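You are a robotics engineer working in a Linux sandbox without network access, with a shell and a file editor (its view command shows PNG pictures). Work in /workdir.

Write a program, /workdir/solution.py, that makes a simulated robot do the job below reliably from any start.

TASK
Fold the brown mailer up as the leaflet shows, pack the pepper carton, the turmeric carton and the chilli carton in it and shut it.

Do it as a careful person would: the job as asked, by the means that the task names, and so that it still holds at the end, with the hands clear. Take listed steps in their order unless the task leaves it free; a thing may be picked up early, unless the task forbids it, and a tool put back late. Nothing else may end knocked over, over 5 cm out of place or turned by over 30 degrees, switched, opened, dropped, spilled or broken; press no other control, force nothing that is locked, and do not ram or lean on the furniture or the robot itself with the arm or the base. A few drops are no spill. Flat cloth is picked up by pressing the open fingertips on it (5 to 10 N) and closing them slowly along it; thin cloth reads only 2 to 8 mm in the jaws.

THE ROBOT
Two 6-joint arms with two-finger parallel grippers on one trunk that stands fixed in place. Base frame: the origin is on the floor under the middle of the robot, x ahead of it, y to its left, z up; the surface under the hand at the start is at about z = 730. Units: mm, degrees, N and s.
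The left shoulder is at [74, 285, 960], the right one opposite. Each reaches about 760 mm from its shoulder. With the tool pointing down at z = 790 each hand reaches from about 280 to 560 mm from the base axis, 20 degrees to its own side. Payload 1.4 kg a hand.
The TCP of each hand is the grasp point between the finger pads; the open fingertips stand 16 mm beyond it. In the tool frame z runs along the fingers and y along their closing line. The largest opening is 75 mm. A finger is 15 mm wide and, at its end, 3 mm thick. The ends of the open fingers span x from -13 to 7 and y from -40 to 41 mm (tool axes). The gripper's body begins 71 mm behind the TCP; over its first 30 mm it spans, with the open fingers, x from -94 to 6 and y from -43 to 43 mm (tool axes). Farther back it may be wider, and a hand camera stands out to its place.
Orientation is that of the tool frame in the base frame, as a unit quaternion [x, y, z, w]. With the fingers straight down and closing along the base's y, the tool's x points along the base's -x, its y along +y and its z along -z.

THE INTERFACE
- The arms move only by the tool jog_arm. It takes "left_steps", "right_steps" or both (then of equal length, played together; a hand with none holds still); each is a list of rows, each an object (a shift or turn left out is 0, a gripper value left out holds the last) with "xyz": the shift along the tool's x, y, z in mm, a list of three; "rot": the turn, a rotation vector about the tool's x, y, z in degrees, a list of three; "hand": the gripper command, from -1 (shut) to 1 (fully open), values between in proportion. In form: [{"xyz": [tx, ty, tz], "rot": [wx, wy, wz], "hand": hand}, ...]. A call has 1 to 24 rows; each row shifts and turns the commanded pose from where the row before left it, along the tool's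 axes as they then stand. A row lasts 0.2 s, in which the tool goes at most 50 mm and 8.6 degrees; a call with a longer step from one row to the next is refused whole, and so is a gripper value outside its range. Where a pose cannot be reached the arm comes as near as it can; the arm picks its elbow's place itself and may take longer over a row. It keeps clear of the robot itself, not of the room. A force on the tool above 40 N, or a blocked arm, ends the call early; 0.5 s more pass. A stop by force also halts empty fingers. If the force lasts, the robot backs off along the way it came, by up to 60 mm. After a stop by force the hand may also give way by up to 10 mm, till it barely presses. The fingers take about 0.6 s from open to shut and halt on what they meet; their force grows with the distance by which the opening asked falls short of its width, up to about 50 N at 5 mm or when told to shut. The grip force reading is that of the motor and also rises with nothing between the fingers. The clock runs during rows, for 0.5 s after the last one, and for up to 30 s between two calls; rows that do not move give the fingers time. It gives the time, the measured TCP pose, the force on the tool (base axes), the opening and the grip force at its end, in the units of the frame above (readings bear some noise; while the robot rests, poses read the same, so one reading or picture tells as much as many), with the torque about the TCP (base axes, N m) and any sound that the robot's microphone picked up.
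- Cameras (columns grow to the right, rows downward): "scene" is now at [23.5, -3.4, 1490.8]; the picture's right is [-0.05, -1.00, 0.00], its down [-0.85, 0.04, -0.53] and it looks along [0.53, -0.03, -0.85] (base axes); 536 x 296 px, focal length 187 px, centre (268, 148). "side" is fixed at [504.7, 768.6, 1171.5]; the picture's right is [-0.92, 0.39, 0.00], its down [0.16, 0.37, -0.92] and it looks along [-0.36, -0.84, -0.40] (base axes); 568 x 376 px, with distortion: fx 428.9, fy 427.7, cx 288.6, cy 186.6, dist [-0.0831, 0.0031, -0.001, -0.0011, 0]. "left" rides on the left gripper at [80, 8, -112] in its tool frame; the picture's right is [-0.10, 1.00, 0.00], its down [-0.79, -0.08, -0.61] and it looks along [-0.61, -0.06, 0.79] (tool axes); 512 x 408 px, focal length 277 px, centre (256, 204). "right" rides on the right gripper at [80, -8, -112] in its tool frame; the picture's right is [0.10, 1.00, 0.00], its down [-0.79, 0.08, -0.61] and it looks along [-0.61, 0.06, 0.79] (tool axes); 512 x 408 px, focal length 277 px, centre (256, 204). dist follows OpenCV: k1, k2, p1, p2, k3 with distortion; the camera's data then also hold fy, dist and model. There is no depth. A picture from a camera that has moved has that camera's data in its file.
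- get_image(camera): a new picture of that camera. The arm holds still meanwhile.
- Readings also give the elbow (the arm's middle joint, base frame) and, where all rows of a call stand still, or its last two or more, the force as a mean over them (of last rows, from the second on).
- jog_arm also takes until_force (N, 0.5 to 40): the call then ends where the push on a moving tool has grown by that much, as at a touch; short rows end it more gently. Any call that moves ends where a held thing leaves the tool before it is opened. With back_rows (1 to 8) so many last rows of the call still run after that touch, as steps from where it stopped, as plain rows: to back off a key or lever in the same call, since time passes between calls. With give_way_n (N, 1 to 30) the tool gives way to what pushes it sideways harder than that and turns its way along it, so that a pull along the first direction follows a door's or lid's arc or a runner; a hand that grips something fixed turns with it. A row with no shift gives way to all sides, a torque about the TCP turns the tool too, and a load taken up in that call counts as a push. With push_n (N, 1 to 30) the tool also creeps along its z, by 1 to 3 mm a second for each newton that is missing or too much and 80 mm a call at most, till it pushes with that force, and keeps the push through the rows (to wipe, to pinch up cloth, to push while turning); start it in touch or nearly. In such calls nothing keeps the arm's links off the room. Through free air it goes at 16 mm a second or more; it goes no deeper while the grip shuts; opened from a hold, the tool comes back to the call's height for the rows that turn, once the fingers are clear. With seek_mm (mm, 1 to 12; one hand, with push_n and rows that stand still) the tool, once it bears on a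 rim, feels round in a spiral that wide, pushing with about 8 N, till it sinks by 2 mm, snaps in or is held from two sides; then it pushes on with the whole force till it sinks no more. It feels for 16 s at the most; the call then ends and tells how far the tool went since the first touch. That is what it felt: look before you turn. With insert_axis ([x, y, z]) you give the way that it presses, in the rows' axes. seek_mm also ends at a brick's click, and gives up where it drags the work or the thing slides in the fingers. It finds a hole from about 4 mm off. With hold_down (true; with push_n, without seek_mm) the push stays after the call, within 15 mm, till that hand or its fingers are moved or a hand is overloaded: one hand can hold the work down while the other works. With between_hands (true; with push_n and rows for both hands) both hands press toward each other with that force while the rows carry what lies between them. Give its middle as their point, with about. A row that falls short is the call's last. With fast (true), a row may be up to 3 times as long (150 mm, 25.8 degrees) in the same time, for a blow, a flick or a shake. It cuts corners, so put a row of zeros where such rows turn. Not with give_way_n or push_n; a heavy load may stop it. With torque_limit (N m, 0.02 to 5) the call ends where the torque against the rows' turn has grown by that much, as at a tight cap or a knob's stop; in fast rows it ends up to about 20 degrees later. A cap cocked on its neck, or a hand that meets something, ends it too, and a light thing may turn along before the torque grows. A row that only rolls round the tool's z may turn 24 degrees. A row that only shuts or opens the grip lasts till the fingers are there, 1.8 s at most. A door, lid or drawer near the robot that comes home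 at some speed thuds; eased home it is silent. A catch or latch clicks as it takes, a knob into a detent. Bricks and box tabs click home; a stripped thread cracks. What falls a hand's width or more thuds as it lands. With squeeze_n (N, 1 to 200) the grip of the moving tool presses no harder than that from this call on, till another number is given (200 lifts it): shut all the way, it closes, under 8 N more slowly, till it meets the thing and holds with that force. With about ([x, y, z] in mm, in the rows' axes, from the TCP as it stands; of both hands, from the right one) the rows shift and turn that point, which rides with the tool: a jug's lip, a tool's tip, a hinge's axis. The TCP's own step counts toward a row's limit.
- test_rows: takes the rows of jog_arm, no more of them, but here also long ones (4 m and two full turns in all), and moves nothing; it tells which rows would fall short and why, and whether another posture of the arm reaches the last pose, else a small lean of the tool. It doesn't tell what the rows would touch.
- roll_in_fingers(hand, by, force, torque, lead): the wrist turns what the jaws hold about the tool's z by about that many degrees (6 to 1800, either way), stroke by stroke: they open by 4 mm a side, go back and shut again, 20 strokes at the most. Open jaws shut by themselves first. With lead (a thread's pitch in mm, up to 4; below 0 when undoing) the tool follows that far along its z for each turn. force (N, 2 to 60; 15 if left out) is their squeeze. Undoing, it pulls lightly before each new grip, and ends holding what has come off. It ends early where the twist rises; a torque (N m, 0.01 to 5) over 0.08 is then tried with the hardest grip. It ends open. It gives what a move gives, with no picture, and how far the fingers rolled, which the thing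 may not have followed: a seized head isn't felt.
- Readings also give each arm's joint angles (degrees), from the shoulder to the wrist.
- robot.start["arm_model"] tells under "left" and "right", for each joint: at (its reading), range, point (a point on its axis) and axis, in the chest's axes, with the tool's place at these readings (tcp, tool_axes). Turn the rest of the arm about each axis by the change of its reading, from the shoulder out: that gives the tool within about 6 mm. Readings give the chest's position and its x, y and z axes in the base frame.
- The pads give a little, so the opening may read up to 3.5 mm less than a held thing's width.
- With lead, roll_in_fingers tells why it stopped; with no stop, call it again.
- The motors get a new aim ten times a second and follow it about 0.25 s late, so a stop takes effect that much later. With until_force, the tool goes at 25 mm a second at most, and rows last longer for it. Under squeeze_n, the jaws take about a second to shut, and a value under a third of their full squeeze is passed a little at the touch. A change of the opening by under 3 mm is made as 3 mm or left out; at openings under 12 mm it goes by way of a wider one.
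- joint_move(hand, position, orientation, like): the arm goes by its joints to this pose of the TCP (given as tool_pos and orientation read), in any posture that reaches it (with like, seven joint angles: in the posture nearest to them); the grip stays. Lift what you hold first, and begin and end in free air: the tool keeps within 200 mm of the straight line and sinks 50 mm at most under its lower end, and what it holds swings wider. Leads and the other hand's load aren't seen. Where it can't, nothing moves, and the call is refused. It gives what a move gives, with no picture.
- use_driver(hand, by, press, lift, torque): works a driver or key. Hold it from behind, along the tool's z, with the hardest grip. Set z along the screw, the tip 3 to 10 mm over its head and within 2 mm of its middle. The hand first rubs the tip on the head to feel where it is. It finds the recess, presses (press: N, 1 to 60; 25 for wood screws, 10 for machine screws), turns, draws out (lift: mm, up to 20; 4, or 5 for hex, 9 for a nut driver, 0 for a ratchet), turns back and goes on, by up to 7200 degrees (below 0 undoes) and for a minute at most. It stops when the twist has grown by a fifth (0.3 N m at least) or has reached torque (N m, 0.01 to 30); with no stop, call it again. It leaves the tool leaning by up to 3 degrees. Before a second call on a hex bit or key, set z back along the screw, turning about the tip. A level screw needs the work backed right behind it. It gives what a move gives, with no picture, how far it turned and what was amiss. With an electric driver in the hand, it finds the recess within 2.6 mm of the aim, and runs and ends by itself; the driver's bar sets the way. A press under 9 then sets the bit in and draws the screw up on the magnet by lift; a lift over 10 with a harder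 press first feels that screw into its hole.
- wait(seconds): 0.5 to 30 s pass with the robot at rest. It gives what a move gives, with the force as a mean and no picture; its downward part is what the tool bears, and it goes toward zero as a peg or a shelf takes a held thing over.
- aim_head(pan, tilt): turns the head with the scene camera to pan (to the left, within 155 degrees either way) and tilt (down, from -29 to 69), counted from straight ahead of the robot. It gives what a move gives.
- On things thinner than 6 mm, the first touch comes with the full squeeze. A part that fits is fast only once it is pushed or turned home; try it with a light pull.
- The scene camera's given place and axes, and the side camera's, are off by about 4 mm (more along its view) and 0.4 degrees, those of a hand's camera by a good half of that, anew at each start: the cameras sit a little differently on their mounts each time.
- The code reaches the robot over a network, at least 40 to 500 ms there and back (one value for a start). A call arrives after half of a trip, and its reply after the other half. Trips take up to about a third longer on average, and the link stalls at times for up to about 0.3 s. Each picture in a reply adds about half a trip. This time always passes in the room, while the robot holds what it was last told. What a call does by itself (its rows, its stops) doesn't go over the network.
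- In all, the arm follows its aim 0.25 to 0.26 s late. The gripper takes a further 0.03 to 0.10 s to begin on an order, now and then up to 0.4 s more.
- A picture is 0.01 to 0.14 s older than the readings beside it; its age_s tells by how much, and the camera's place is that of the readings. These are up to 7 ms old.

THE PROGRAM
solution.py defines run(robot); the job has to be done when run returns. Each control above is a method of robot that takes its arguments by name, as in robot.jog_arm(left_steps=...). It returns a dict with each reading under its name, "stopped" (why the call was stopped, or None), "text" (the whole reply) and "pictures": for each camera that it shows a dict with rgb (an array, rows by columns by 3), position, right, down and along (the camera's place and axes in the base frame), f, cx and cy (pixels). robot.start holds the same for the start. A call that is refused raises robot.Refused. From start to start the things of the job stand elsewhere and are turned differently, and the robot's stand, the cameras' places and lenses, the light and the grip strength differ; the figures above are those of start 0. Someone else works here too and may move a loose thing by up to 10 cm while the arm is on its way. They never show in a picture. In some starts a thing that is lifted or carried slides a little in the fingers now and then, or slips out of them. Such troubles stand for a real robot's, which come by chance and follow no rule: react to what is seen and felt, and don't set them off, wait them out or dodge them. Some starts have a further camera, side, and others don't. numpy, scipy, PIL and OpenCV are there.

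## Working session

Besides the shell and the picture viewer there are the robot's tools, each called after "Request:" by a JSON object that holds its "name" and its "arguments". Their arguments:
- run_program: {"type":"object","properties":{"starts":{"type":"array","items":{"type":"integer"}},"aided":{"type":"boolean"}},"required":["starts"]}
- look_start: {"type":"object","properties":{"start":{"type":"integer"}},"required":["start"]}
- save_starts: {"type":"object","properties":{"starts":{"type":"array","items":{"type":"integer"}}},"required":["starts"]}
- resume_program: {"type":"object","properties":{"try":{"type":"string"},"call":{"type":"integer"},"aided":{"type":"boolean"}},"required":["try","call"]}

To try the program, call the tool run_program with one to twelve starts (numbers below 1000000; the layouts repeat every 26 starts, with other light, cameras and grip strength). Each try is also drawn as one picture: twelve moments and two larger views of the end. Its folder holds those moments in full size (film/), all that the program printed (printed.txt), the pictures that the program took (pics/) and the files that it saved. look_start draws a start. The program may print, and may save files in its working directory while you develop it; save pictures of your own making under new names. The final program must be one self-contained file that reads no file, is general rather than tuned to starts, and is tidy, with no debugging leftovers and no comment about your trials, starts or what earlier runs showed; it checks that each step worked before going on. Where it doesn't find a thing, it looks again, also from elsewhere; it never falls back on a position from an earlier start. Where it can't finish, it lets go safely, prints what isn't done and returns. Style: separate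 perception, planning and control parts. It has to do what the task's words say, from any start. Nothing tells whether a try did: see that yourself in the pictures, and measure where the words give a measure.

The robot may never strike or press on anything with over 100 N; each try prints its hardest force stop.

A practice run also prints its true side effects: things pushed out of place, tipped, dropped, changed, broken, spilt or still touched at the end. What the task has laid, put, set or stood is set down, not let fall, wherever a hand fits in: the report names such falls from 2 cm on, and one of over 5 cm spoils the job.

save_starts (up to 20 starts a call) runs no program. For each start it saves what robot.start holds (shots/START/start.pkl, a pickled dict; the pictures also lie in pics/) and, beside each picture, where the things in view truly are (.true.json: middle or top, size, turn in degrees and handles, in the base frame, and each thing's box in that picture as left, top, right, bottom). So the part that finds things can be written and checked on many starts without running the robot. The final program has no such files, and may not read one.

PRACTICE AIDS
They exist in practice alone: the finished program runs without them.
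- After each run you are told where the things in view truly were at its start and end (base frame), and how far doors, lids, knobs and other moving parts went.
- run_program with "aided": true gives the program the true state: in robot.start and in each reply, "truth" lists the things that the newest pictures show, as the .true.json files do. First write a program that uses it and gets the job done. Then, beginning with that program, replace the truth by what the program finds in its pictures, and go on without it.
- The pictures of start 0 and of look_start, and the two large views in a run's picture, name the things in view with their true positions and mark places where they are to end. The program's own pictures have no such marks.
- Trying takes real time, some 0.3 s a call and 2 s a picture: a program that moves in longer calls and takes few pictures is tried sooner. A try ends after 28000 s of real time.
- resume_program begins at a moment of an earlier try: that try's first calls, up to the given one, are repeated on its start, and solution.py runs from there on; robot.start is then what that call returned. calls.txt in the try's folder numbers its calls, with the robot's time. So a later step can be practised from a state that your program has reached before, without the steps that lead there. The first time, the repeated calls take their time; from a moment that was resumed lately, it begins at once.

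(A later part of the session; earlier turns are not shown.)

```bash
cd /workdir; cat src/strokes.py src/world.py
```

```text
@dataclass
class Key:
    """An aim of the working hand, and the crease angles to expect when it is there."""
    aim: Aim
    angles: dict = field(default_factory=dict)


def polar(hand, hinge, out):
    """Aims about a level crease: radius, fold angle and the push that the crease needs."""
    hinge, out = np.array([*hinge, 0.0]), np.array([*out, 0.0])

    def at(radius, angle, push=0.0, **style):
        c, s = np.cos(np.radians(angle)), np.sin(np.radians(angle))
        return hand(*(hinge + radius * (c * out + s * Z)), force=push * (c * Z - s * out), **style)
    return at


class Strokes:
    """The ways of the fingers for each fold, laid out on the mailer as it was last seen.

    Card springs back to a little over half of its fold, so each crease is folded almost flat to leave it square."""
    CLAMP_Z = 20.0

    def __init__(self, world):
        self.world = world

    def faces_away(self):
        return self.world.mailer[1, 0] > 0

    def hand(self, side, **style):
        """A hand on its own side of the mailer, whichever way that faces."""
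        return Hand(self.world.mailer * [-1 if self.faces_away() else 1, 1, 1, 1], side, **style)

    def press(self, side, u, v, lean, camera):
        return self.hand(side, lean=lean, camera=camera, tip=LOWEST)(u, v, 1, force=(0, 0, -15))

    @staticmethod
    def slide(way, pressing, friction):
        """A fingertip goes along a way, as deep and as hard as it presses at its start, and pushes against the friction."""
        depth = way[0].point[2] - pressing.point[2]
        return [b.sunk(depth).pushing(pressing.force + friction * unit(b.point - a.point + 1e-6 * Z)) for a, b in zip(way, way[1:])]

    def flap_press(self, side):
        """Both fingertips, wide apart, on a side flap: they keep the blank from turning."""
        return self.hand(side, lean=(40, 0), camera=0, tip=(7, 0, 16), opening=54)(160, 0, 1, force=(0, 0, -22))

    def wall_grip(self, side, u, lean, frame=None):
        """The front wall between the fingers."""
        return Hand(self.world.mailer if frame is None else frame, side, (lean, 0), 0, (0, 0, 0))(u, -46, 37)

    def tipped(self, aim, side, angle):
        """An aim that rides with the mailer as this is tipped over its bottom edge on one side."""
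        T = turn_about(apply(self.world.mailer, [side * 85, 0, 0]), self.world.mailer[:3, 1], side * angle)
        return replace(aim, point=apply(T, aim.point) + 2 * Z, R=T[:3, :3] @ aim.R, force=np.zeros(3))

    def front_wall(self):
        """Under the corner that overhangs the board; up and over; and back."""
        lean, outside = ((20, -5), -107) if self.faces_away() else ((5, -16), -113)
        hand = self.hand(RIGHT, lean=lean, camera=0, tip=(2, 0, 16))
        at = polar(hand, (70, -46), (0, -1))
        fold = lambda *angles: [Key(at(39, angle), {'front': angle}) for angle in angles]
        return ([Key(hand(70, outside - 1, 18)), Key(hand(70, outside + 1, -9)), Key(hand(70, -87, -8))] + fold(10, 32, 55),
                fold(75, 95, 115, 135, 148, 158), fold(140, 115, 90) + [Key(at(45, 60), {'front': 88})])

    def behind_back(self, radius, angle, push, lean, back, lid=0):
        at = polar(self.hand(RIGHT, camera=-90, tip=(4, 0, 16)), (52, 46), (0, 1))
        return Key(at(radius, angle, push, lean=lean), {'back': back, 'lid': lid})

    def under_lid(self, u, v, z, lean=(54, -4), back=0, lid=0, wing=0):
        return Key(self.hand(RIGHT, lean=lean, camera=-90, tip=(4, 0, 16))(u, v, z), {'back': back, 'lid': lid, 'wingR': wing})

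    def lid_lift(self):
        """From under the wing up to past square, back, and out to the right."""
        under, behind = self.under_lid, self.behind_back
        return [under(66, 149, 4.5, (54, -4), 10, 4, 40), under(54, 143, 26, (54, -2), 25, 8, 44), under(52, 128, 56, (53, 2), 38, 12, 40),
                under(52, 104, 76, (52, 6), 52, 16, 28), *self.back_rise(), behind(74, 114, 2.5, (36, 8), 110, 6), behind(76, 85, 0, (46, 12), 80),
                behind(78, 62, 0, (50, 10), 62), under(52, 114, 42, (52, 6), 53, 0, 23), under(150, 136, 40, (52, 2), 53, 0, 23)]

    def back_rise(self):
        behind = self.behind_back
        return [behind(78, 66, 2, (50, 10), 62, 12), behind(76, 85, 2.2, (46, 12), 80, 14), behind(75, 105, 2.5, (40, 10), 100, 10)]

    def back_wall(self):
        """In behind the back wall and up; over until the lid lies on the base; and away."""
        under, behind, back = self.under_lid, self.behind_back, self.world.angles['back']
        way_in = [under(150, 136, 40, (52, 2), back, 0, 23), behind(78, min(back - 20, 50), 0, (52, 6), back)]
        over = [behind(56, 141, 4, (20, 3), 140, 6), behind(45, 151, 6, (14, 0), 150), behind(44, 155, 7, (12, 0), 154, -5)]
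        away = [behind(48, 140, 0, (24, 5), 135), behind(46, 110, 0, (42, 10), 108), behind(44, 85, 0, (48, 14), 88), behind(44, 60, 0, (48, 14), 88),
                under(135, 78, 45, (48, 14), 88, 0, 18)]
        return way_in + self.back_rise() + [behind(72, 125, 3, (30, 6), 120, 8)], over, away

    def ear(self, side, wall):
        """A fingertip's way round an ear's crease, and away. The back wall gives, the less the lower its ear is pressed."""
        rest, ear, keys = self.world.angles[wall], wall[0] + 'ear', []
        if wall == 'front':
            table = [(-45, rest, (34, -73), (28, -3), 0), (0, rest, (36, -73), (32, -3), 0), (45, rest, (38, -73), (38, 0), 0),
                     (90, rest, (40, -73), (38, 0), 0), (130, rest, (41, -73), (34, 0), -10), (168, rest, (39, -73), (32, 0), -20)]
        else:
            start = min(self.world.angles[ear + SUFFIX[side]] - 28, -45)
            table = [(start, rest, (29, 61), (42, 8), -90), (0, rest + 2, (30, 61), (44, 4), -90), (45, 87, (34, 64), (54, -10), -100),
                     (90, 85, (34, 65), (56, -22), -111), (125, 80, (34, 60), (53, -35), -123), (166, 74, (34, 58), (51, -41), -128)]
        for angle, tilt, (radius, v), lean, camera in table:
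            frame = panel_frames({wall: tilt, ear + 'R': angle})[ear + 'R']
            aim = self.hand(side, lean=lean, camera=camera)(*apply(frame, [83 + radius, v, -4]), force=frame[:3, 2] * max(angle, 0) / 70)
            keys.append(Key(aim, {ear + SUFFIX[side]: max(angle, 0)}))
        return keys, [keys[4], Key(keys[4].aim.backed(60), {ear + SUFFIX[side]: 90, **({'back': 80} if wall == 'back' else {})})]

    def side_wall(self, side):
        """The inner finger's way under a side flap, up and over; then both fingers close on the double wall."""
        hand, S = self.hand(side, camera=-90, lean=(45, -10)), SUFFIX[side]

        def key(outer, over, lean, opening=0.0):
            frame = panel_frames({'outerR': outer, 'topR': over / 2, 'innerR': over / 2})['innerR']
            aim = hand(*apply(frame, [178, -6, -2]), force=frame[:3, 2] * min(over, 80) / 35, lean=lean, opening=opening, tip=(0, opening / 2 + 1, 16))
            return Key(aim, {'outer' + S: outer, 'top' + S: over / 2, 'inner' + S: over / 2})

        under = [hand(228, -10, 24), hand(214, -10, 7), hand(180, -8, 7)]
        roll = [key(8, 6, (45, -10)), key(22, 20, (45, -14)), key(45, 41, (42, -20)), key(68, 60, (34, -26), 20), key(85, 80, (24, -28), 50),
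                key(86, 110, (20, -28), 50)]
        shut = [Key(hand(79, -6, 27, lean=(10, -28), opening=26)), Key(self.wall_clamp(side, 0, 24), {'outer' + S: 90, 'top' + S: 88, 'inner' + S: 92})]
        return under, roll, shut

    def over_wall(self, side):
        """The inner finger's way onto a side wall that has sprung half open."""
        hand = self.hand(side, camera=-90, lean=(34, -28), opening=50, tip=(0, 26, 16))
        return [Key(hand(u, -6, z)) for u, z in ((98, 80), (92, 58), (55, 56))]

    def wall_clamp(self, side, tilt, opening=0, force=(0, 0, 0)):
        """A side wall between the fingers, which are tilted inwards: the outer one lies on its top, the inner one presses its foot."""
        slant = np.radians(tilt)
        beyond = (52 - self.CLAMP_Z) * np.tan(slant)
        u = 88 + beyond - max(opening, 8 + beyond) / 2 / np.cos(slant)
        return self.hand(side, camera=-90, lean=(-tilt, -28))(u, -6, self.CLAMP_Z, opening=opening, force=force)

    def row_finger(self, side, u, z, opening=44, push=0, lean=0):
        """The inner finger's pad, with a side wall between the open fingers."""
        return self.hand(side, camera=-90, lean=(lean, -32), opening=opening, tip=(0, opening / 2, 16))(u, 1, z, force=(push, 0, 0))

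    def row_squeeze(self, side, z):
        """The inner finger pushes the cartons off a side wall till the outer one meets it, and lets go. The right wing needs more room."""
        opening = 21 + 3 * side
        away = self.row_finger(side, 91 - opening, z + 13, 36)
        return self.row_finger(side, 85.5 - opening, z, opening, -4, 3), [self.row_finger(side, 89 - opening, z, 36), away, away.backed(65)]

    def lid_frame(self, slope, back=None):
        """The frame of the lid's crease: u along it, z along the lid and v out of its outer face."""
        back = np.radians(self.world.angles['back'] if back is None else back)
        return self.world.mailer @ pose(rot(X, slope - 90), [0, 46 + 52 * np.cos(back), 52 * np.sin(back)])

    def lid_hand(self, side, slope):
        return Hand(self.lid_frame(slope), side, lean=(70, 0), camera=0)

    def lid_grip(self, side, slope, opening=0.0):
        """The lid between the fingers, from its side."""
        return self.lid_hand(side, slope)(59, 0, 29, opening=opening)

    def lid_prop(self, side, upright):
        """A fingertip's way in under the tuck of a lid that leans over the mailer, and up with it."""
        tuck, slope = np.radians(self.world.angles['tuck']), self.world.lid_slope()
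        along, inward = np.array([0, -np.sin(tuck), np.cos(tuck)]), -np.array([0, np.cos(tuck), np.sin(tuck)])

        def key(slope, gap):
            spot = apply(self.lid_frame(slope), 90 * Z + 32 * along + gap * inward)
            aim = Hand(pose(self.world.mailer[:3, :3], spot), side, (74, -4), -90)(52, 0, 0)
            return Key(aim, {'lid': slope - self.world.angles['back']})

        return [key(slope, 24)] + [key(step, 9) for step in np.linspace(slope, min(slope, upright), 5)]

    def lid_release(self, side, slope):
        """The front finger gives way to the wing as it springs back, and the hand draws off sideways."""
        hand = self.lid_hand(side, slope)
        wide, out = hand(59, 2, 29, tip=(0, -28, 16), opening=56), hand.frame[:3, 1]
        return [hand(59, 0, 29), wide, wide.backed(45).moved(4 * out), wide.backed(75).moved(8 * out)]

    def wing(self, side, slope):
        """The back finger's way round a wing's crease; it ends with the wing squeezed flat onto the lid."""
        hand, wing = self.lid_hand(side, slope), 'wing' + SUFFIX[side]

        def key(angle, radius, opening):
            c, s = np.cos(np.radians(angle)), np.sin(np.radians(angle))
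            push = max(angle, 0) / 55 * (opening > 30)
            return Key(hand(77 + radius * c + 2 * s, 2 * c - radius * s, 44 - max(angle - 90, 0) / 7, force=(-push * s, -push * c, 0),
                            tip=(0, opening / 2 + 1, 16), opening=opening), {wing: max(angle, 0)})

        return [key(-40, 32, 50), key(0, 32, 50), key(45, 32, 52), key(90, 32, 56), key(125, 31, 52), key(150, 27, 34), key(165, 22, 16),
                Key(self.lid_grip(side, slope), {wing: 172})]

    def tuck(self, side, slope, tuck, opening, lean=0, push=0.0):
        """The front finger on the tuck's outer face, with the other finger behind the lid."""
        lid, c, s = self.lid_frame(slope), np.cos(np.radians(tuck)), np.sin(np.radians(tuck))
        point = apply(lid, [0, 2 * c - 33 * s, 90 + 33 * c + 2 * s])
        hand = Hand(pose(self.world.mailer[:3, :3] @ rot(X, lean), point), side, (25, 0), 0, (7, opening / 2 + 1, 16), opening)
        return Key(replace(hand(12, 0, 0), force=-push * lid[:3, :3] @ [0, c, s]), {'lid': slope - self.world.angles['back'], 'tuck': max(tuck, 0)})

    def lid_top(self, side, slope, opening, lean, force):
        """The back finger on the lid's outer face."""
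        frame = pose(self.world.mailer[:3, :3] @ rot(X, lean), apply(self.lid_frame(slope), [0, 1.5, 58]))
        aim = Hand(frame, side, (25, 0), 0, (7, -opening / 2 - 1, 16), opening)(12, 0, 0)
        return Key(replace(aim, force=-force * Z), {'lid': slope - self.world.angles['back'], 'tuck': 92})


def panel_points(step=9.0):
    """Points spread over each panel and along its rim."""
    out = {}
    for name, (_, _, _, outline) in PANELS.items():
        rim = [a + (b - a) * t for a, b in zip(outline, np.roll(outline, -1, 0))
               for t in np.arange(0, 1, step / max(step, np.linalg.norm(b - a)))]
        lo, hi = outline.min(0), outline.max(0)
        contour = outline[:, :2].astype(np.float32)
        grid = [(u, v, 0.0) for u in np.arange(lo[0], hi[0], 1.6 * step) for v in np.arange(lo[1], hi[1], 1.6 * step)
                if cv2.pointPolygonTest(contour, (float(u), float(v)), True) > 4]
        out[name] = np.array(rim + grid)
    return out


PANEL_POINTS = panel_points()
SUFFIX = {RIGHT: 'R', LEFT: 'L'}
LOWEST = 'the lowest corner of the fingertips'
BOARD, BOARD_Z, BOARD_THICKNESS = np.array([900.0, 360.0]), 740.0, 10.0
CARTON = np.array([40.0, 62.0, 17.0])
CARTON_TOP = np.array([(u, v, 0.5) for u in (-0.5, 0, 0.5) for v in (-0.5, -0.17, 0.17, 0.5)]) * CARTON
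CARTON_RIM = np.array([(u, v, 0) for u, v in product(np.linspace(-0.5, 0.5, 21), repeat=2) if max(abs(u), abs(v)) == 0.5]) * CARTON
CARTON_CORNERS = np.array([(u, v, z) for u in (-0.5, 0.5) for v in (-0.5, 0.5) for z in (-0.5, 0.5)]) * CARTON


class World:
    """What is known of the things on the board. The board's y points away from the robot."""
    LEAFLET_GAP, LEAFLET_LEAN = 28.0, np.radians(30)

    def __init__(self):
        self.board = self.mailer = None
        self.angles = {name: 0.0 for name in PANELS if name != 'base'}
        self.cartons, self.packed = {}, {}

    def note_carton(self, name, place=None):
        """A carton lies on the board, or in the mailer, with which it then rides; without a place it is lost from sight."""
        self.cartons.pop(name, None)
        self.packed.pop(name, None)
        if place is not None:
            local = inv(self.mailer) @ place
            if (np.abs(local[:2, 3]) < [72, 36]).all():
                self.packed[name] = local
            else:
                self.cartons[name] = place

    def board_margin(self, points):
        """How far inside the board's edge these points are."""
        return (BOARD / 2 - np.abs((points[..., :2] - self.board[:2, 3]) @ self.board[:2, :2])).min(-1)

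    def headroom(self, points):
        """How far points are above the board and in front of the leaflet."""
        height = points[:, 2] - BOARD_Z
        return height if self.board is None else np.minimum(height, self.before_leaflet(points) * np.cos(self.LEAFLET_LEAN))

    def before_leaflet(self, points):
        """How far points could go before they meet the leaflet, which leans back behind the board's far edge."""
        _, y, z = apply(inv(self.board), points).T
        return BOARD[1] / 2 + self.LEAFLET_GAP - y + z * np.tan(self.LEAFLET_LEAN)

    def card(self, frame=None):
        """Points all over the mailer, where it is or at another pose."""
        frame, folds = self.mailer if frame is None else frame, panel_frames(self.angles)
        return np.concatenate([apply(frame @ folds[name], points) for name, points in PANEL_POINTS.items()])

    def obstacles(self, but=None, frame=None):
        """Points on all that stands above the board; one carton may be left out, and the mailer put elsewhere."""
        points = [np.zeros((0, 3)) if self.mailer is None else self.card(frame)]
        points = np.concatenate(points + [apply(T, CARTON_TOP) for name, T in self.cartons.items() if name != but])
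        return points[points[:, 2] > BOARD_Z + 4]

    def lid_slope(self):
        return self.angles['back'] + self.angles['lid']

    def locked(self, side):
        """Whether a side wall stands by itself: one that is not latched springs half open."""
        return self.angles['outer' + SUFFIX[side]] > 80

    def free_to_roll(self, side):
        """Whether a side wall would pass the lid's wing, and its top come down on the back ear and not shut it out."""
        wing = 'wing' + SUFFIX[side]
        return self.angles['back'] > 79 and apply(panel_frames(self.angles)[wing], PANEL_POINTS[wing])[:, 1].min() > 41

    def loose_flaps(self):
        """The creases that a passing hand can turn."""
        ears = [ear + S for side, S in SUFFIX.items() for ear in ('fear', 'bear') if not self.locked(side)]
        return ['lid', 'tuck', 'wingR', 'wingL'] + ears + ['front', 'back'] * (len(ears) == 4)


class Hand:
    """Aims of one hand, written for the right one: the left one's are mirrored in u. The frame may be a mirror image too."""

    def __init__(self, frame, side, lean=(0, 0), camera=-45.0, tip=TIP, opening=0.0):
        self.frame, self.side = frame, side
        self.usual = dict(lean=lean, camera=camera, tip=tip, opening=opening)

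    def __call__(self, u, v, z, force=(0, 0, 0), **changes):
        style = {**self.usual, **changes}
        (lean_u, lean_v), s = style['lean'], self.side
        camera = style['camera'] if s == RIGHT else 180 - style['camera']
        R = from_rotvec([-lean_v, s * lean_u, 0]) @ rot(Z, camera) @ np.diag([1.0, -1.0, -1.0])
        if style['tip'] is LOWEST:
            tip = TIP + np.clip(-8 * R[2], -1, 1) * [7, 3 + style['opening'] / 2, 0]
        else:
            tip = np.array(style['tip'], float) * [1, s, 1]
        F = self.frame[:3, :3]
        flip = [1, np.sign(np.linalg.det(F)), 1]
        return Aim(apply(self.frame, [s * u, v, z]), F @ R * flip, tip * flip, F @ (np.array(force, float) * [s, 1, 1]), float(style['opening']))
```

```bash
cd /workdir; cat src/arms.py src/route.py src/solid.py src/main.py
```

```text
RIGHT, LEFT = 1, -1
TIP = np.array([0.0, 0.0, 16.0])


class Trouble(Exception):
    """A step that cannot be carried on as planned."""


class NoWay(Trouble):
    """A place to which a hand finds no way."""


class Slip(Trouble):
    """A move that ended because something left the fingers."""


class Failure(Exception):
    """A step that did not work for all its tries."""


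@dataclass
class Aim:
    """Where a point of the hand shall be, how the hand is turned and opened, and how hard it pushes there."""
    point: np.ndarray
    R: np.ndarray
    tip: np.ndarray = field(default_factory=TIP.copy)
    force: np.ndarray = field(default_factory=lambda: np.zeros(3))
    opening: float = 0.0

    def pose(self):
        return pose(self.R, self.point - self.R @ self.tip)

    def moved(self, shift):
        return replace(self, point=self.point + shift, force=np.zeros(3))

    def backed(self, way):
        return self.moved(-way * self.R[:, 2])

    def sunk(self, depth):
        return replace(self, point=self.point - depth * Z)

    def pushing(self, force):
        return replace(self, force=self.force + force)

    def opened(self, opening):
        return replace(self, opening=float(opening))

    def towards(self, goal, t):
        mix = lambda a, b: a + (b - a) * t
        return Aim(mix(self.point, goal.point), self.R @ from_rotvec(t * rotvec(self.R.T @ goal.R)),
                   mix(self.tip, goal.tip), mix(self.force, goal.force), mix(self.opening, goal.opening))


class Arm:
    """One arm: its geometry as calibrated, and what it was last told."""
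    STIFFNESS = np.array([280.0, 280.0, 280.0, 22.0, 20.0, 15.0])
    USUAL = np.array([10.0, 40.0, 95.0, 35.0, 75.0, 0.0])

    def __init__(self, side, start):
        self.side = side
        self.name = 'right' if side == RIGHT else 'left'
        self.kin = Kinematics(start['arm_model'][self.name], np.array(start['chest position']))
        self.carry()
        along, right = unit([-0.61, 0.061 * side, 0.792]), unit([0.1 * side, 1, 0])
        self.eye_design = pose(np.column_stack([right, np.cross(along, right), along]), [80, -8 * side, -111.5])
        self.set_errors(np.zeros(24))
        self.read(start)
        self.sent_opening = self.width
        self.forget()

    def carry(self, *load):
        """From now on these solids, given in the tool's frame, ride with the hand."""
        self.shape, self.loaded = ArmShape(self.kin, self.side, load), bool(load)

    def set_errors(self, errors):
        """Six numbers each: the foot's pose, the joints' offsets, how these change with the angle, and the camera's seat."""
        self.errors = errors
        foot, self.zeros, self.slopes, seat = errors.reshape(4, 6)
        self.mount = nudge(self.kin.base, foot)
        self.eye = self.eye_design @ nudge(np.zeros(3), seat)

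    def recalibrate(self, errors):
        """Takes a new calibration; the hand stays where it is, so its aim changes."""
        q = self.solve(replace(self.aim, force=np.zeros(3)))
        self.set_errors(errors)
        T = self.pose_at(q)
        self.aim = replace(self.aim, point=apply(T, self.aim.tip), R=T[:3, :3])

    def swing(self, q):
        return np.sin(np.radians(q - self.USUAL))

    def offsets(self, q):
        return self.zeros + self.slopes * self.swing(q)

    def read(self, reply):
        n = self.name
        self.reading = pose(Rot.from_quat(reply[n + '_orientation']).as_matrix(), reply[n + '_tool_pos'])
        self.width, self.squeeze = reply[n + '_gripper_width'], reply[n + '_grasp_force']
        self.force = np.array(reply.get(n + '_mean force', reply[n + '_contact_force']))

    def forget(self):
        """Take the measured pose for the commanded one."""
        self.command = self.reading.copy()
        self.rest_at(self.joints(), self.sent_opening)

    def rest_at(self, q, opening):
        T = self.pose_at(q)
        self.aim = Aim(apply(T, TIP), T[:3, :3], opening=opening)

    def joints(self):
        return self.kin.ik(self.reading)

    def pose_at(self, q):
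        return self.mount @ self.kin.fk(q + self.offsets(q))

    def where(self, tip=None):
        """Where a point of the hand is by the readings."""
        return apply(self.pose_at(self.joints()), self.aim.tip if tip is None else tip)

    def bears_down(self):
        return self.force[2] > 8

    def solve(self, aim):
        """The joint command for an aim, its push included."""
        q = self.kin.ik(inv(self.mount) @ aim.pose())
        if aim.force.any():
            q = q + np.degrees(self.kin.torques(q, apply(inv(self.mount), aim.point), aim.force) / self.STIFFNESS)
        return q - self.offsets(q - self.offsets(q))

    def margin(self, aim):
        return self.kin.margin(self.solve(aim))

    def nearest(self, aim):
        """The aim, with the hand leaned about its point as little as the joints need."""
        if self.margin(aim) > 1.5:
            return aim
        leaned = lambda turn: replace(aim, R=from_rotvec(turn) @ aim.R)
        turn, _ = climb(lambda turn: min(self.margin(leaned(turn)), 2) - 0.2 * np.linalg.norm(turn), np.zeros(3), [4, 4, 4])
        return leaned(turn) if np.linalg.norm(turn) < 11 else aim

    def solids(self, q, opening):
        return self.shape.solids(q + self.offsets(q), opening, self.mount)


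class Driver:
    """Turns aims and joint paths into the robot's rows."""
    ROWS, ROW_MM, ROW_DEG = 24, 48.0, 8.3

    def __init__(self, robot):
        self.robot = robot
        self.arms = {side: Arm(side, robot.start) for side in (RIGHT, LEFT)}
        self.heard = ''

    def note(self, reply):
        for arm in self.arms.values():
            arm.read(reply)
        self.reply = reply
        self.heard += str(reply.get('heard') or '')

    def sounds(self):
        """What was heard since this was last asked."""
        heard, self.heard = self.heard, ''
        return heard

    def move(self, ways, speed=60.0, rest=0):
        """Each hand goes through its aims on straight lines; the hands pass aims of the same number together."""
        ways = {s: [self.arms[s].nearest(aim) for aim in (w if isinstance(w, list) else [w])] for s, w in ways.items()}
        count = max(map(len, ways.values()))
        ways = {s: [self.arms[s].aim] + w + w[-1:] * (count - len(w)) for s, w in ways.items()}
        paths = {s: [] for s in ways}
        for k in range(count):
            rows = max(self.rows_between(w[k], w[k + 1], speed) for w in ways.values())
            for s, w in ways.items():
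                for t in np.arange(1, rows + 1) / rows:
                    aim = w[k].towards(w[k + 1], t)
                    q = self.arms[s].solve(aim)
                    if self.arms[s].kin.margin(q) < 0:
                        raise NoWay(f'the {self.arms[s].name} hand does not reach {aim.point.round()}')
                    paths[s].append((q, aim.opening))
        self.play(paths, rest)
        for s, w in ways.items():
            self.arms[s].aim = w[-1]

    @staticmethod
    def rows_between(a, b, speed):
        way = np.linalg.norm(b.point - a.point) + np.linalg.norm(b.force - a.force) + abs(b.opening - a.opening) / 3
        return max(1, int(np.ceil(max(way / (0.2 * speed), np.linalg.norm(rotvec(a.R.T @ b.R)) / 6.0) - 1e-6)))

    def play(self, paths, rest=0):
        """Runs lists of (joint angles, opening), one entry a row or more where the step is too long."""
        count = max(map(len, paths.values())) + rest
        paths = {s: p + p[-1:] * (count - len(p)) for s, p in paths.items()}
        rows = {s: [] for s in paths}
        for k in range(count):
            poses = {s: self.arms[s].kin.fk(p[k][0]) for s, p in paths.items()}
            steps = {s: inv(self.arms[s].command) @ T for s, T in poses.items()}
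            parts = 1 + int(max(self.haste(D, paths[s][max(k - 1, 0)][0], paths[s][k][0]) for s, D in steps.items()))
            for s, D in steps.items():
                rows[s] += self.split(self.arms[s], D, parts, paths[s][k][1], paths[s][-1][1])
                self.arms[s].command = poses[s]
        total = len(next(iter(rows.values())))
        size = int(np.ceil(total / np.ceil(total / self.ROWS)))
        for k in range(0, total, size):
            self.note(self.robot.jog_arm(**{self.arms[s].name + '_steps': r[k:k + size] for s, r in rows.items()}))
            hitch = self.reply['stopped'] or next((key for key in self.reply if 'out of reach' in key), None)
            if hitch:
                for s in rows:
                    self.arms[s].sent_opening = self.arms[s].width
                    self.arms[s].forget()
                raise (Slip if 'left the tool' in hitch else Trouble if self.reply['stopped'] else NoWay)(hitch)

    def haste(self, step, before, after):
        """How many rows a step is worth; an elbow that is almost straight has to go slowly."""
        elbow = max(min(before[2], after[2]), 20)
        shift, turn = np.linalg.norm(step[:3, 3]) / self.ROW_MM, np.linalg.norm(rotvec(step[:3, :3])) / self.ROW_DEG
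        return max(shift * max(50 / elbow, 1) ** 2, turn, 5 * abs(after[2] - before[2]) / elbow)

    @staticmethod
    def split(arm, D, parts, opening, last_opening):
        turn = rotvec(D[:3, :3]) / parts
        rows = [{'xyz': (from_rotvec(turn * k).T @ D[:3, 3] / parts).round(4).tolist(), 'rot': turn.round(5).tolist()}
                for k in range(parts)]
        change = abs(opening - arm.sent_opening)
        if change >= 3 or (change > 0.5 and opening == last_opening):
            rows[0]['hand'] = float(np.clip(opening / 37.5 - 1, -1, 1))
            arm.sent_opening = opening
        return rows

    def wait(self, seconds):
        self.note(self.robot.wait(seconds=seconds))


class Router:
    """Finds ways through free air, past the things on the board and the other arm."""
    ROOM = 14.0

    def __init__(self, arms, world):
        self.arms, self.world = arms, world

    def clearance(self, solids, things, other):
        """How far an arm is from the board and the things on it, and from the rest of the robot."""
        points, radii = solids.beads()
        room = min((self.world.headroom(points) - radii).min(), solids.distances(things).min(initial=99))
        return np.array([room, min((part.distances(points) - radii).min() for part in (TRUNK, other)) - 6])

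    def steps(self, arm, stations):
        """Joint angles and openings along straight lines in joint space, a row apart."""
        path = []
        for (q0, w0), (q1, w1) in zip(stations, stations[1:]):
            poses = [arm.kin.fk(q0 + (q1 - q0) * t) for t in np.linspace(0, 1, 5)]
            D = [inv(a) @ b for a, b in zip(poses, poses[1:])]
            rows = max(max(np.linalg.norm(d[:3, 3]) / 36, np.linalg.norm(rotvec(d[:3, :3])) / 8.0) for d in D) * 4
            rows = max(1, int(np.ceil(max(rows, np.abs(q1 - q0).max() / 12, abs(w1 - w0) / 25))))
            path += [(q0 + (q1 - q0) * t, w0 + (w1 - w0) * t) for t in np.arange(1, rows + 1) / rows]
        return path

    @staticmethod
    def straightened(arm, first, last):
        """Aims on the straight line between two others, turned as the joints would turn them on their way."""
        q0, q1 = arm.solve(first), arm.solve(last)
        return [replace(first.towards(last, t), R=arm.pose_at(q0 + (q1 - q0) * t)[:3, :3]) for t in (0.25, 0.5, 0.75)]

    def candidates(self, arm, goal):
        """Paths over and round things, each with its cost. A load goes straight, so that it stays over the board."""
        start = arm.aim.moved(np.zeros(3))
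        for height, aside in product((0, 45, 80, 125, 175, 210, 240), (0, 70, 150)):
            vias = []
            for aim in (start, goal):
                lift = max(0.0, BOARD_Z + height - aim.point[2])
                over = aim.moved(lift * Z + np.clip(260 - aim.point[0], 0, lift) * X)
                vias.append([over, over.moved(-arm.side * aside * Y)][:2 if aside else 1])
            far = arm.loaded and np.linalg.norm(goal.point - start.point) > 80
            between = self.straightened(arm, vias[0][-1], vias[1][-1]) if far else []
            stations = [(arm.solve(a), a.opening) for a in [start] + vias[0] + between + vias[1][::-1] + [goal]]
            stations = stations[:1] + [s for s in stations[1:-1] if arm.kin.margin(s[0]) > 1] + stations[-1:]
            stations = [s for k, s in enumerate(stations) if k == 0 or np.abs(s[0] - stations[k - 1][0]).max() > 0.01 or s[1] != stations[k - 1][1]]
            path = self.steps(arm, stations) or stations
            yield len(path) + arm.loaded * (height + 4 * aside), path

    def way(self, side, goal, other_aim):
        """The shortest free path of one arm to an aim, and how far its clearance falls short."""
        arm, mate = self.arms[side], self.arms[-side]
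        if arm.margin(goal) < 0:
            raise NoWay(f'the {arm.name} hand does not reach {goal.point.round()}')
        things, other = self.world.obstacles(), mate.solids(mate.solve(other_aim), other_aim.opening)
        gap = lambda q, w: self.clearance(arm.solids(q, w), things, other)
        first = (arm.solve(arm.aim.moved(np.zeros(3))), arm.aim.opening)
        last = (arm.solve(goal), goal.opening)
        ends = [(first[0], gap(*first)), (last[0], np.maximum(gap(*last), [-99, 8]))]
        needed = lambda q: np.minimum(self.ROOM, np.minimum(*[g - 1 + 0.5 * np.abs(q - end).max() for end, g in ends]))
        best = None
        for _, path in sorted(self.candidates(arm, goal), key=lambda candidate: candidate[0]):
            short = 0.0
            for (q0, w0), (q1, w1) in zip([first] + path, path):
                short = max([short] + [max(needed(q) - gap(q, max(w0, w1))) for q in ((q0 + q1) / 2, q1)])
                if best and short >= best[1]:
                    break
            if best is None or short < best[1]:
                best = (path, short)
            if short <= 0:
                break
        return best

    def together(self, paths):
        """Whether both arms keep apart when they run their paths at once."""
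        at = lambda s, k: self.arms[s].solids(*paths[s][min(k, len(paths[s]) - 1)])
        gaps = []
        for k in range(max(map(len, paths.values()))):
            points, radii = at(LEFT, k).beads()
            gaps.append((at(RIGHT, k).distances(points) - radii).min())
        return min(gaps) > min(30.0, gaps[0] - 1, gaps[-1] - 1)

    def plan(self, goals):
        """A list of moves, each with the paths of one arm or both."""
        if len(goals) == 1:
            (side, goal), = goals.items()
            options = [{side: self.way(side, goal, self.arms[-side].aim)}]
        else:
            options = []
            for s in goals:
                options.append({s: self.way(s, goals[s], self.arms[-s].aim), -s: self.way(-s, goals[-s], goals[s])})
                if max(short for _, short in options[-1].values()) <= 0:
                    break
        worst = lambda option: max(short for _, short in option.values())
        option = min(options, key=worst)
        if worst(option) > self.ROOM - 4:
            raise NoWay(f'no free way ({worst(option):.0f} mm short)')
        paths = {s: path for s, (path, _) in option.items()}
        return [paths] if len(paths) == 2 and self.together(paths) else [{s: p} for s, p in paths.items()]


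def block(x, y, z, radius=0.0):
    """A box with rounded edges: (frame, half sizes of its core, radius)."""
    lo, hi = np.sort(np.array([x, y, z], float), axis=1).T
    return pose(np.eye(3), (lo + hi) / 2), (hi - lo) / 2 - radius, radius


def capsule(a, b, radius):
    a, b = np.asarray(a, float), np.asarray(b, float)
    z = unit(b - a)
    x = unit(np.cross(z, [0.3, 0.5, 0.8]))
    return pose(np.column_stack([x, np.cross(z, x), z]), (a + b) / 2), np.array([0, 0, np.linalg.norm(b - a) / 2]), radius


class Solids:
    """A set of rounded boxes."""

    def __init__(self, frames, halves, radii):
        self.frames, self.halves, self.radii = np.array(frames), np.array(halves), np.array(radii)
        grids = []
        for half, radius in zip(self.halves, self.radii):
            ticks = [np.linspace(-h, h, 1 + int(np.ceil(2 * h / max(25.0, radius)))) for h in half]
            grids.append(np.stack(np.meshgrid(*ticks), -1).reshape(-1, 3))
        self.owner = np.repeat(np.arange(len(grids)), [len(g) for g in grids])
        self.grid = np.concatenate(grids)

    def placed(self, frames):
        other = copy(self)
        other.frames = frames
        return other

    def distances(self, points):
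        """The distance of each point from each solid, below zero inside it."""
        local = (points[None] - self.frames[:, None, :3, 3]) @ self.frames[:, :3, :3]
        out = np.abs(local) - self.halves[:, None]
        return np.linalg.norm(np.maximum(out, 0), axis=2) + np.minimum(out.max(2), 0) - self.radii[:, None]

    def beads(self):
        """Points on the cores, with the radius around each."""
        frames = self.frames[self.owner]
        return np.einsum('nij,nj->ni', frames[:, :3, :3], self.grid) + frames[:, :3, 3], self.radii[self.owner]


class ArmShape:
    """The room that an arm takes up, with what it carries."""
    FINGER = [(16, 2, -9, 4), (2, -12, -16, 6), (-12, -24, -28, 11), (-24, -36, -44, 16), (-36, -51, -70, 23), (-51, -66, -80, 23)]

    def __init__(self, kin, side, load=()):
        self.kin = kin
        camera = np.array([80, -8 * side, -112])
        hand = [block((-94, 6), (-43, 43), (-101, -66), 4), capsule((-44, 0, -115), (-44, 0, -175), 30),
                block(*np.column_stack([camera - 13, camera + 13]), 5), capsule((-20, 0, -125), camera, 5)]
        p, a = kin.points, kin.axes
        wrist = apply(kin.home, kin.wrist)
        out = unit(p[4] - wrist)
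        fingers = [block((back, 7), (0, s * thick), (z0, z1)) for z0, z1, back, thick in self.FINGER for s in (-1, 1)]
        parts = [(5, kin.home @ T, half, radius) for T, half, radius in [*fingers, *hand, *load]] + [
            (3, *capsule(wrist + 45 * out, wrist + 70 * out, 30)), (3, *capsule(p[3], wrist + 55 * out, 22)),
            (2, *capsule(p[3] - 15 * a[3], p[3] + 15 * a[3], 32)), (2, *capsule(p[2], p[3], 33))]
        self.links = [part[0] for part in parts]
        self.shut = Solids(*list(zip(*parts))[1:])
        self.spread = np.zeros_like(self.shut.frames)
        self.spread[:len(fingers), :3, 3] = np.outer([-0.5, 0.5] * len(self.FINGER), kin.home[:3, 1])

    def solids(self, q, opening, mount):
        links = mount @ np.array(self.kin.frames(q))
        return self.shut.placed(links[self.links] @ (self.shut.frames + opening * self.spread))


TRUNK = Solids(*zip(block((-200, 162), (-430, 430), (783, 860)), *(capsule((60, y, 860), (60, y, 985), 66) for y in (-300, 300))))


def run(robot):
    job = Job(robot)
    try:
        job.work()
    except (Failure, Trouble, robot.Refused) as failure:
        print(f'Not done: {failure}, and the steps after it.')
        job.give_up()
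```

```bash
cd /workdir; grep -v go_to_view runs/056_start156/trace.txt | cut -c1-230 | tail -60; sed -n 296,301p src/job.py; sed -n 288,296p src/job.py
```

```text
#146 288s drag/reach M288,-53,-29
#147 290s action2/drag M288,-53,-29 |r [ 76 -20  -1] F[1 2 6] w0 |l [ 79 140  -1] F[ 3  1 10] w0
#148 293s action2/drag M279,-42,-45 |r [ 39 -40  -1] F[5 3 6] w0 |l [ 30 169  -1] F[ 6 -1  8] w0
#149 295s action2/drag M277,-41,-48 |r [ 33 -43  -1] F[4 3 8] w0 |l [ 19 170  -0] F[ 5 -1  6] w0
#150 296s action2/drag M277,-41,-48 |r [ 32 -43  -1] F[4 2 8] w0 |l [ 19 170  -0] F[ 1 -1  8] w0
#151 298s action2/drag M277,-41,-48 |r [ 32 -44  26] F[ 1 -1 -2] w0 |l [ 22 168  22] F[-1 -1 -2] w0
#154 300s look20 rl 0.83 0.3s dM[-5.3  0.   0.4]
#154 300s == laying the blank straight
#155 305s drag/reach M277,-41,-48
#156 307s action2/drag M277,-41,-48 |r [84 65 -1] F[0 2 8] w0 |l [ 86 133  -1] F[-1  1 12] w0
#157 311s action2/drag M266,-10,-82 |r [72 15 -1] F[3 5 7] w0 |l [ 11 175  -1] F[ 6 -3  8] w0
#158 312s action2/drag M266,-10,-82 |r [71 15 27] F[ 0  1 -2] w0 |l [  9 174  25] F[-5  1 -1] w0
#161 315s look21 rl 0.84 0.3s dM[-5.5 -3.1  0.3] fearL=-0:-5
#161 315s == laying the blank straight
#162 319s drag/reach M266,-10,-82
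#163 321s action2/drag M266,-10,-82 |r [110  20   0] F[-0 -0  3] w0 |l [111  35  -0] F[ 2 -1  9] w0
#164 323s action2/drag M266,-10,-82 |r [110  19  -1] F[ 1 -2 10] w0
#165 325s action2/drag M270,-6,-86 |r [105  14  -1] F[ 3  4 14] w0 |l [114  51  -0] F[ 1 -5  9] w0
#166 327s action2/drag M271,-5,-86 |r [105  13  -1] F[ 2  4 14] w0 |l [114  53  -0] F[ 1 -4  8] w0
#167 328s action2/drag M273,-4,-88 |r [105  12  -1] F[ 2  5 15] w0 |l [111  64   0] F[-1 -1  4] w0
#168 329s action2/drag M273,-4,-88 |l [112  64  -1] F[ 1 -4 11] w0
#169 331s action2/drag M273,-4,-88 |r [104  12  -1] F[ 3  5 15] w0 |l [112  63  -1] F[ 2 -4 12] w0
#170 332s action2/drag M273,-4,-89 |r [104  11  -1] F[ 4  5 15] w0 |l [111  62  -1] F[ 2 -1 13] w0
#171 334s action2/drag M273,-3,-89 |r [104  11  -1] F[ 4  3 15] w0 |l [111  62  -1] F[ 2 -2 12] w0
#172 335s action2/drag M273,-3,-89 |r [104  11  -1] F[ 4  5 14] w0 |l [111  62  -1] F[ 2 -2 13] w0
#173 336s action2/drag M273,-3,-89 |r [104  11  26] F[-0  0 -3] w0 |l [113  59  25] F[-1  1 -2] w0
#176 338s look22 rl 0.86 0.2s dM[-4.8 -4.1  0.7]
#176 338s == laying the blank straight
#177 342s drag/reach M273,-3,-89
#178 344s action2/drag M273,-3,-89 |r [111  27   0] F[ 0 -1  5] w0 |l [113  29  -0] F[-1  0  8] w0
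#179 347s action2/drag M273,-3,-89 |r [109  24  -0] F[ 2 -0  5] w0 |l [114  31  -0] F[ 1 -3  6] w0
#180 348s action2/drag M273,-3,-89 |r [109  23  -0] F[1 1 6] w0 |l [114  31  -0] F[-0 -2  8] w0
#181 350s action2/drag M272,-3,-89 |r [107  24  27] F[-2  2 -3] w0 |l [111  31  25] F[-0  0 -2] w0
#184 352s look23 rl 0.86 0.2s dM[-5.3 -3.4  0.4]
#185 357s reach/reach M272,-3,-89
#185 357s TROUBLE no free way (10 mm short)
#186 361s clear_hands/shift M272,-3,-89 |r [211  44 198] F[-0 -0 -2] w75
#187 362s clear_hands/shift M272,-3,-89 |l [80 74 51] F[-1  1 -2] w74
#190 364s look24 rl 0.87 0.2s dM[-5.  -2.   0.4]
#193 368s look25 rl 0.86 0.2s dM[-5.2 -2.8  0.4]
#193 368s == lifting the lid
#193 368s == laying the blank straight
#194 372s drag/reach M272,-3,-89
#195 374s action2/drag M272,-3,-89 |r [111  27  -0] F[-3  0  5] w0 |l [112  28  -0] F[ 1 -1  8] w0
#196 377s action2/drag M272,-3,-89 |r [109  25  -0] F[-0  5  5] w0 |l [114  30  -0] F[ 1 -3  9] w0
#197 378s action2/drag M272,-3,-89 |r [108  24  26] F[-1  1 -2] w0 |l [111  30  25] F[ 0  0 -2] w0
#200 380s look26 rl 0.86 0.3s dM[-5.6 -3.8  0.3]
#201 386s reach/reach M272,-3,-89
#201 386s TROUBLE no free way (11 mm short)
#202 389s clear_hands/shift M272,-3,-89 |r [211  42 198] F[-0  1 -2] w74
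#203 391s clear_hands/shift M272,-3,-89 |l [77 74 50] F[-1 -0 -2] w75
#206 393s look27 rl 0.88 0.3s dM[-5.1 -2.3  0.3]
#209 396s look28 rl 0.86 0.2s dM[-5.8 -3.1  0.2]
#209 396s == lifting the lid
#210 402s reach/reach M272,-3,-89
#210 402s TROUBLE no free way (10 mm short)
#211 406s clear_hands/shift M272,-3,-89 |r [210  43 196] F[ 0 -1 -2] w74
#212 408s clear_hands/shift M272,-3,-89 |l [75 73 49] F[-0 -1 -2] w75
#215 410s look29 rl 0.88 0.2s dM[-5.4 -2.6  0.3]
#218 413s look30 rl 0.85 0.2s dM[-6.  -3.1  0.3]
    def square_up(self):
        """Brings the mailer back to its work place if it has strayed."""
        off = inv(self.stager.work_place()) @ self.world.mailer
        if np.hypot(*off[:2, 3]) > 55 or abs(heading(off)) > 6 or self.world.mailer[0, 3] < self.stager.NEAREST:
            self.hold_wall(LEFT)
            self.release_wall()
        self.look(8, 4)
        if not self.holds_wall(side):
            raise Trouble('the front wall has slid in the fingers')

    def holds_wall(self, side):
        u, v, _ = apply(inv(self.world.mailer), self.arms[side].where())
        return self.holder == side and self.arms[side].width > 0.6 and abs(v + 46) < 9 and 30 < side * u < 78

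    def square_up(self):
```

```bash
cd /workdir; grep -v go_to_view runs/056_start130/trace.txt | cut -c1-230 | head -90; cat runs/056_start130/printed.txt | head -30
```

```text
#0 0s == looking for the blank
#1 4s survey/reach M237,-30,-90
#3 5s look0 s 0.78 0.1s dM[-4.1 -7.4 -0.2]
#4 5s look1 r 0.80 0.2s dM[-3.9 -7.1 -0.1]
#5 5s look2 l 0.81 0.2s dM[-4.  -7.1 -0.2]
#8 11s look3 r 0.82 0.1s dM[-3.8 -6.9 -0.1]
#8 11s look4 l 0.79 0.1s dM[-3.8 -6.8 -0.1]
#11 14s look5 r 0.84 0.2s dM[-3.8 -6.7 -0.1]
#11 14s look6 l 0.84 0.2s dM[-3.8 -6.7 -0.1]
#11 14s cartons pepper ~1 at[276. 310.] d[-6.5  3.7 -1. ] turmeric ~1 at[ 217. -333.] d[-7.1  2.2  0. ] chilli ~1 at[ 354. -392.] d[-7.5  2.6  1. ]
#11 14s == folding the front wall up
#11 14s == clearing the board
#12 22s pull_carton/reach M237,-30,-90
#13 22s cartons pepper ~1 at[276. 310.] d[-12.9   3.    0.5]
#14 23s pull_carton/reach M237,-30,-90
#15 25s clear_way/pull_carton M237,-30,-90 |l [328  -4   8] F[ 1 -1  3] w28
#16 26s clear_way/pull_carton M237,-30,-90 |l [333  13   8] F[-1  1  1] w28
#17 28s clear_way/pull_carton M237,-30,-90 |l [358  93   8] F[-0 -3  2] w28
#18 30s clear_way/pull_carton M237,-30,-90 |l [358  93  64] F[ 0  0 -2] w60
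#19 30s cartons pepper ~1 at[362. 333.] d[-11.4   3.6   0. ]
#19 30s == laying the blank straight
#20 34s drag/reach M237,-30,-90
#21 36s action2/drag M237,-30,-90 |r [102  56  -0] F[ 0 -2  9] w0 |l [103 140   0] F[ 1 -1  8] w0
#22 39s action2/drag M258,-58,-56 |r [ 70 134   0] F[ 5 -6  8] w0 |l [135  68  -0] F[-0  6 12] w0
#23 40s action2/drag M262,-60,-53 |r [ 64 142   1] F[ 2 -1  6] w0 |l [137  62  -1] F[-1  5 12] w0
#24 41s action2/drag M262,-61,-53 |r [ 65 143   0] F[ 2 -3  8] w0 |l [137  61  -1] F[-1  6 14] w0
#25 42s action2/drag M262,-61,-53 |r [ 65 142   0] F[ 3 -3  8] w0 |l [138  59  -2] F[-1  7 15] w0
#26 43s action2/drag M261,-60,-53 |r [ 67 140  26] F[-2  1 -1] w0 |l [139  57  23] F[-2  3 -1] w0
#29 45s look7 rl 0.85 0.2s dM[-5.2 -3.6  0.3]
#29 45s == laying the blank straight
#30 50s drag/reach M261,-60,-53
#31 51s drag/reach M261,-60,-53
#32 53s action2/drag M261,-60,-53 |r [53  2 -0] F[ 1 -2  9] w0 |l [ 55 195  -1] F[-2 -1 11] w0
#33 58s action2/drag M280,-76,-20 |r [72 63  0] F[-0 -7 10] w0 |l [132 132  -1] F[-4  5 11] w0
#34 59s action2/drag M282,-76,-19 |r [73 67  1] F[-1 -2 12] w0 |l [136 128  -1] F[-4  6 12] w0
#35 60s action2/drag M284,-76,-17 |r [73 71  1] F[ 0 -2 12] w0 |l [139 126  -1] F[-4  5 13] w0
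#36 61s action2/drag M284,-76,-17 |r [74 72 24] F[ 0  4 -1] w0 |l [138 125  27] F[-1 -0 -1] w0
#40 65s look8 rl 0.84 0.2s dM[-6.3  0.3 -0.5]
#40 65s == laying the blank straight
#41 69s drag/reach M284,-76,-17
#42 71s action2/drag M284,-76,-17 |r [ -2 -30  -0] F[ 0  2 11] w0 |l [  1 149   0] F[1 0 7] w0
#43 72s action2/drag M284,-76,-17 |r [  3 -24   1] F[-5 -1 10] w0 |l [ -4 146   1] F[-3 -2 11] w0
#43 72s TROUBLE left hand out of reach, approached as far as the arm can
#44 74s withdraw/shift M284,-76,-17 |r [  7 -30  49] F[-0  2 -1] w0
#45 75s withdraw/shift M284,-75,-17 |l [  9 156  42] F[-0 -0 -1] w0
#46 77s clear_hands/shift M284,-75,-17 |r [ 15 -74 199] F[-0  1 -1] w0
#47 80s clear_hands/shift M284,-75,-17 |l [ 21 198 203] F[ 0 -2 -2] w0
#50 84s look9 rl 0.88 0.2s dM[-7.  -0.7 -0.5]
#53 86s look10 rl 0.85 0.1s dM[-7.3 -0.  -0.4]
#53 86s == laying the blank straight
#54 90s drag/reach M284,-75,-17
#55 91s drag/reach M284,-75,-17
#56 93s action2/drag M284,-75,-17 |r [  8 -28  -1] F[-2 -1 12] w0 |l [ 12 156  -2] F[ 0  1 17] w0
#57 94s action2/drag M284,-75,-17 |r [ 13 -22   0] F[-2  1 13] w0 |l [ 11 153  -2] F[-4 -1 21] w0
#57 94s TROUBLE right hand out of reach, approached as far as the arm can
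#58 96s withdraw/shift M284,-75,-17 |r [ 12 -28  45] F[ 1  2 -2] w0
#59 97s withdraw/shift M282,-74,-17 |l [ 27 162  39] F[-0 -0 -1] w0
#60 99s clear_hands/shift M282,-74,-17 |r [ 23 -72 200] F[-1 -1 -1] w0
#61 102s clear_hands/shift M282,-74,-17 |l [ 32 206 202] F[-0  0 -2] w0
#64 104s look11 rl 0.88 0.2s dM[-7.1  0.2 -0.4]
#67 106s look12 rl 0.85 0.1s dM[-7.4  0.8  0. ]
#67 106s == laying the blank straight
#68 111s drag/reach M282,-74,-17
#69 113s action2/drag M282,-74,-17 |r [  4 -29  -2] F[-1 -1 18] w0 |l [ 15 156  -2] F[-2 -0 22] w0
#70 114s action2/drag M282,-74,-17 |r [  4 -29  -1] F[ 0  1 10] w0 |l [ 15 157  -2] F[-2 -1 20] w0
#71 115s action2/drag M282,-74,-17 |l [ 14 157  -2] F[ 1  1 16] w0
#72 116s action2/drag M282,-74,-17 |r [  8 -23   0] F[-5 -2  7] w0 |l [  9 153  -1] F[-4 -1 17] w0
#72 116s TROUBLE left hand out of reach, approached as far as the arm can
#73 118s withdraw/shift M282,-74,-17 |r [ 11 -27  47] F[ 0  0 -2] w0
#74 119s withdraw/shift M281,-73,-17 |l [ 24 160  42] F[ 0  0 -3] w0
#75 121s clear_hands/shift M281,-73,-17 |r [ 20 -74 198] F[-0  0 -2] w0
#76 124s clear_hands/shift M281,-73,-17 |l [ 31 204 200] F[ 0  0 -2] w0
#79 127s look13 rl 0.89 0.2s dM[-6.5  1.2 -0. ]
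#82 129s look14 rl 0.85 0.1s dM[-6.8  0.5  0.2]
#82 129s == laying the blank straight
#83 134s drag/reach M281,-73,-17
#84 136s action2/drag M281,-73,-17 |r [  8 -30  -2] F[-2  0 12] w0 |l [ 14 154  -3] F[ 1 -0 22] w0
#85 137s action2/drag M281,-73,-17 |l [ 14 154  -2] F[-3 -1 19] w0
#86 138s action2/drag M281,-73,-17 |l [ 13 154  -2] F[ 0  0 14] w0
#87 139s action2/drag M281,-73,-17 |r [ 10 -22   1] F[0 2 4] w0 |l [  6 150   0] F[2 2 2] w0
#87 139s TROUBLE stopped in row 3 (left hand): the arm was blocked (hand on something outside); the commanded pose is now the measured one
#88 141s withdraw/shift M281,-73,-17 |r [  5 -30  48] F[-1  0 -2] w0
#89 142s withdraw/shift M281,-73,-17 |l [ 14 156  49] F[-1 -1 -2] w0
#90 144s clear_hands/shift M281,-73,-17 |r [ 18 -73 198] F[-1 -0 -2] w0
#91 147s clear_hands/shift M281,-73,-17 |l [ 24 197 199] F[-0 -1 -3] w0
#94 149s look15 rl 0.89 0.2s dM[-6.9  1.2 -0. ]
#97 151s look16 rl 0.86 0.1s dM[-7.2  1.   0.2]
#97 151s == laying the blank straight
#98 155s drag/reach M281,-73,-17
#99 157s action2/drag M281,-73,-17 |r [ -3 -33  -1] F[-1 -3  6] w0 |l [  3 151  -1] F[-0 -1 12] w0
#0 0s looking for the blank
#11 14s folding the front wall up
While laying the blank straight: left hand out of reach, approached as far as the arm can.
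While laying the blank straight: right hand out of reach, approached as far as the arm can.
While laying the blank straight: left hand out of reach, approached as far as the arm can.
While laying the blank straight: stopped in row 3 (left hand): the arm was blocked (hand on something outside); the commanded pose is now the measured one.
While laying the blank straight: left hand out of reach, approached as far as the arm can.
While laying the blank straight: stopped in row 2 (left hand): the arm was blocked (hand on something outside); the commanded pose is now the measured one.
While laying the blank straight: stopped in row 3 (left hand): the arm was blocked (hand on something outside); the commanded pose is now the measured one.
While laying the blank straight: left hand out of reach, approached as far as the arm can.
While laying the blank straight: right hand out of reach, approached as far as the arm can.
{'back': 0, 'bearL': 0, 'outerL': 0, 'topL': 0, 'lid': 0, 'wingL': 0, 'front': 0, 'fearL': 0, 'innerL': 0, 'bearR': 0, 'innerR': 0, 'topR': 0, 'outerR': 0, 'fearR': 0, 'wingR': 0, 'tuck': 0}
CRASH ensure:1931 < ensure:2527 < lay_blank:1972 < fold_front:1995 < action2:2521 < ensure:1926 Failure('laying the blank straight')
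```

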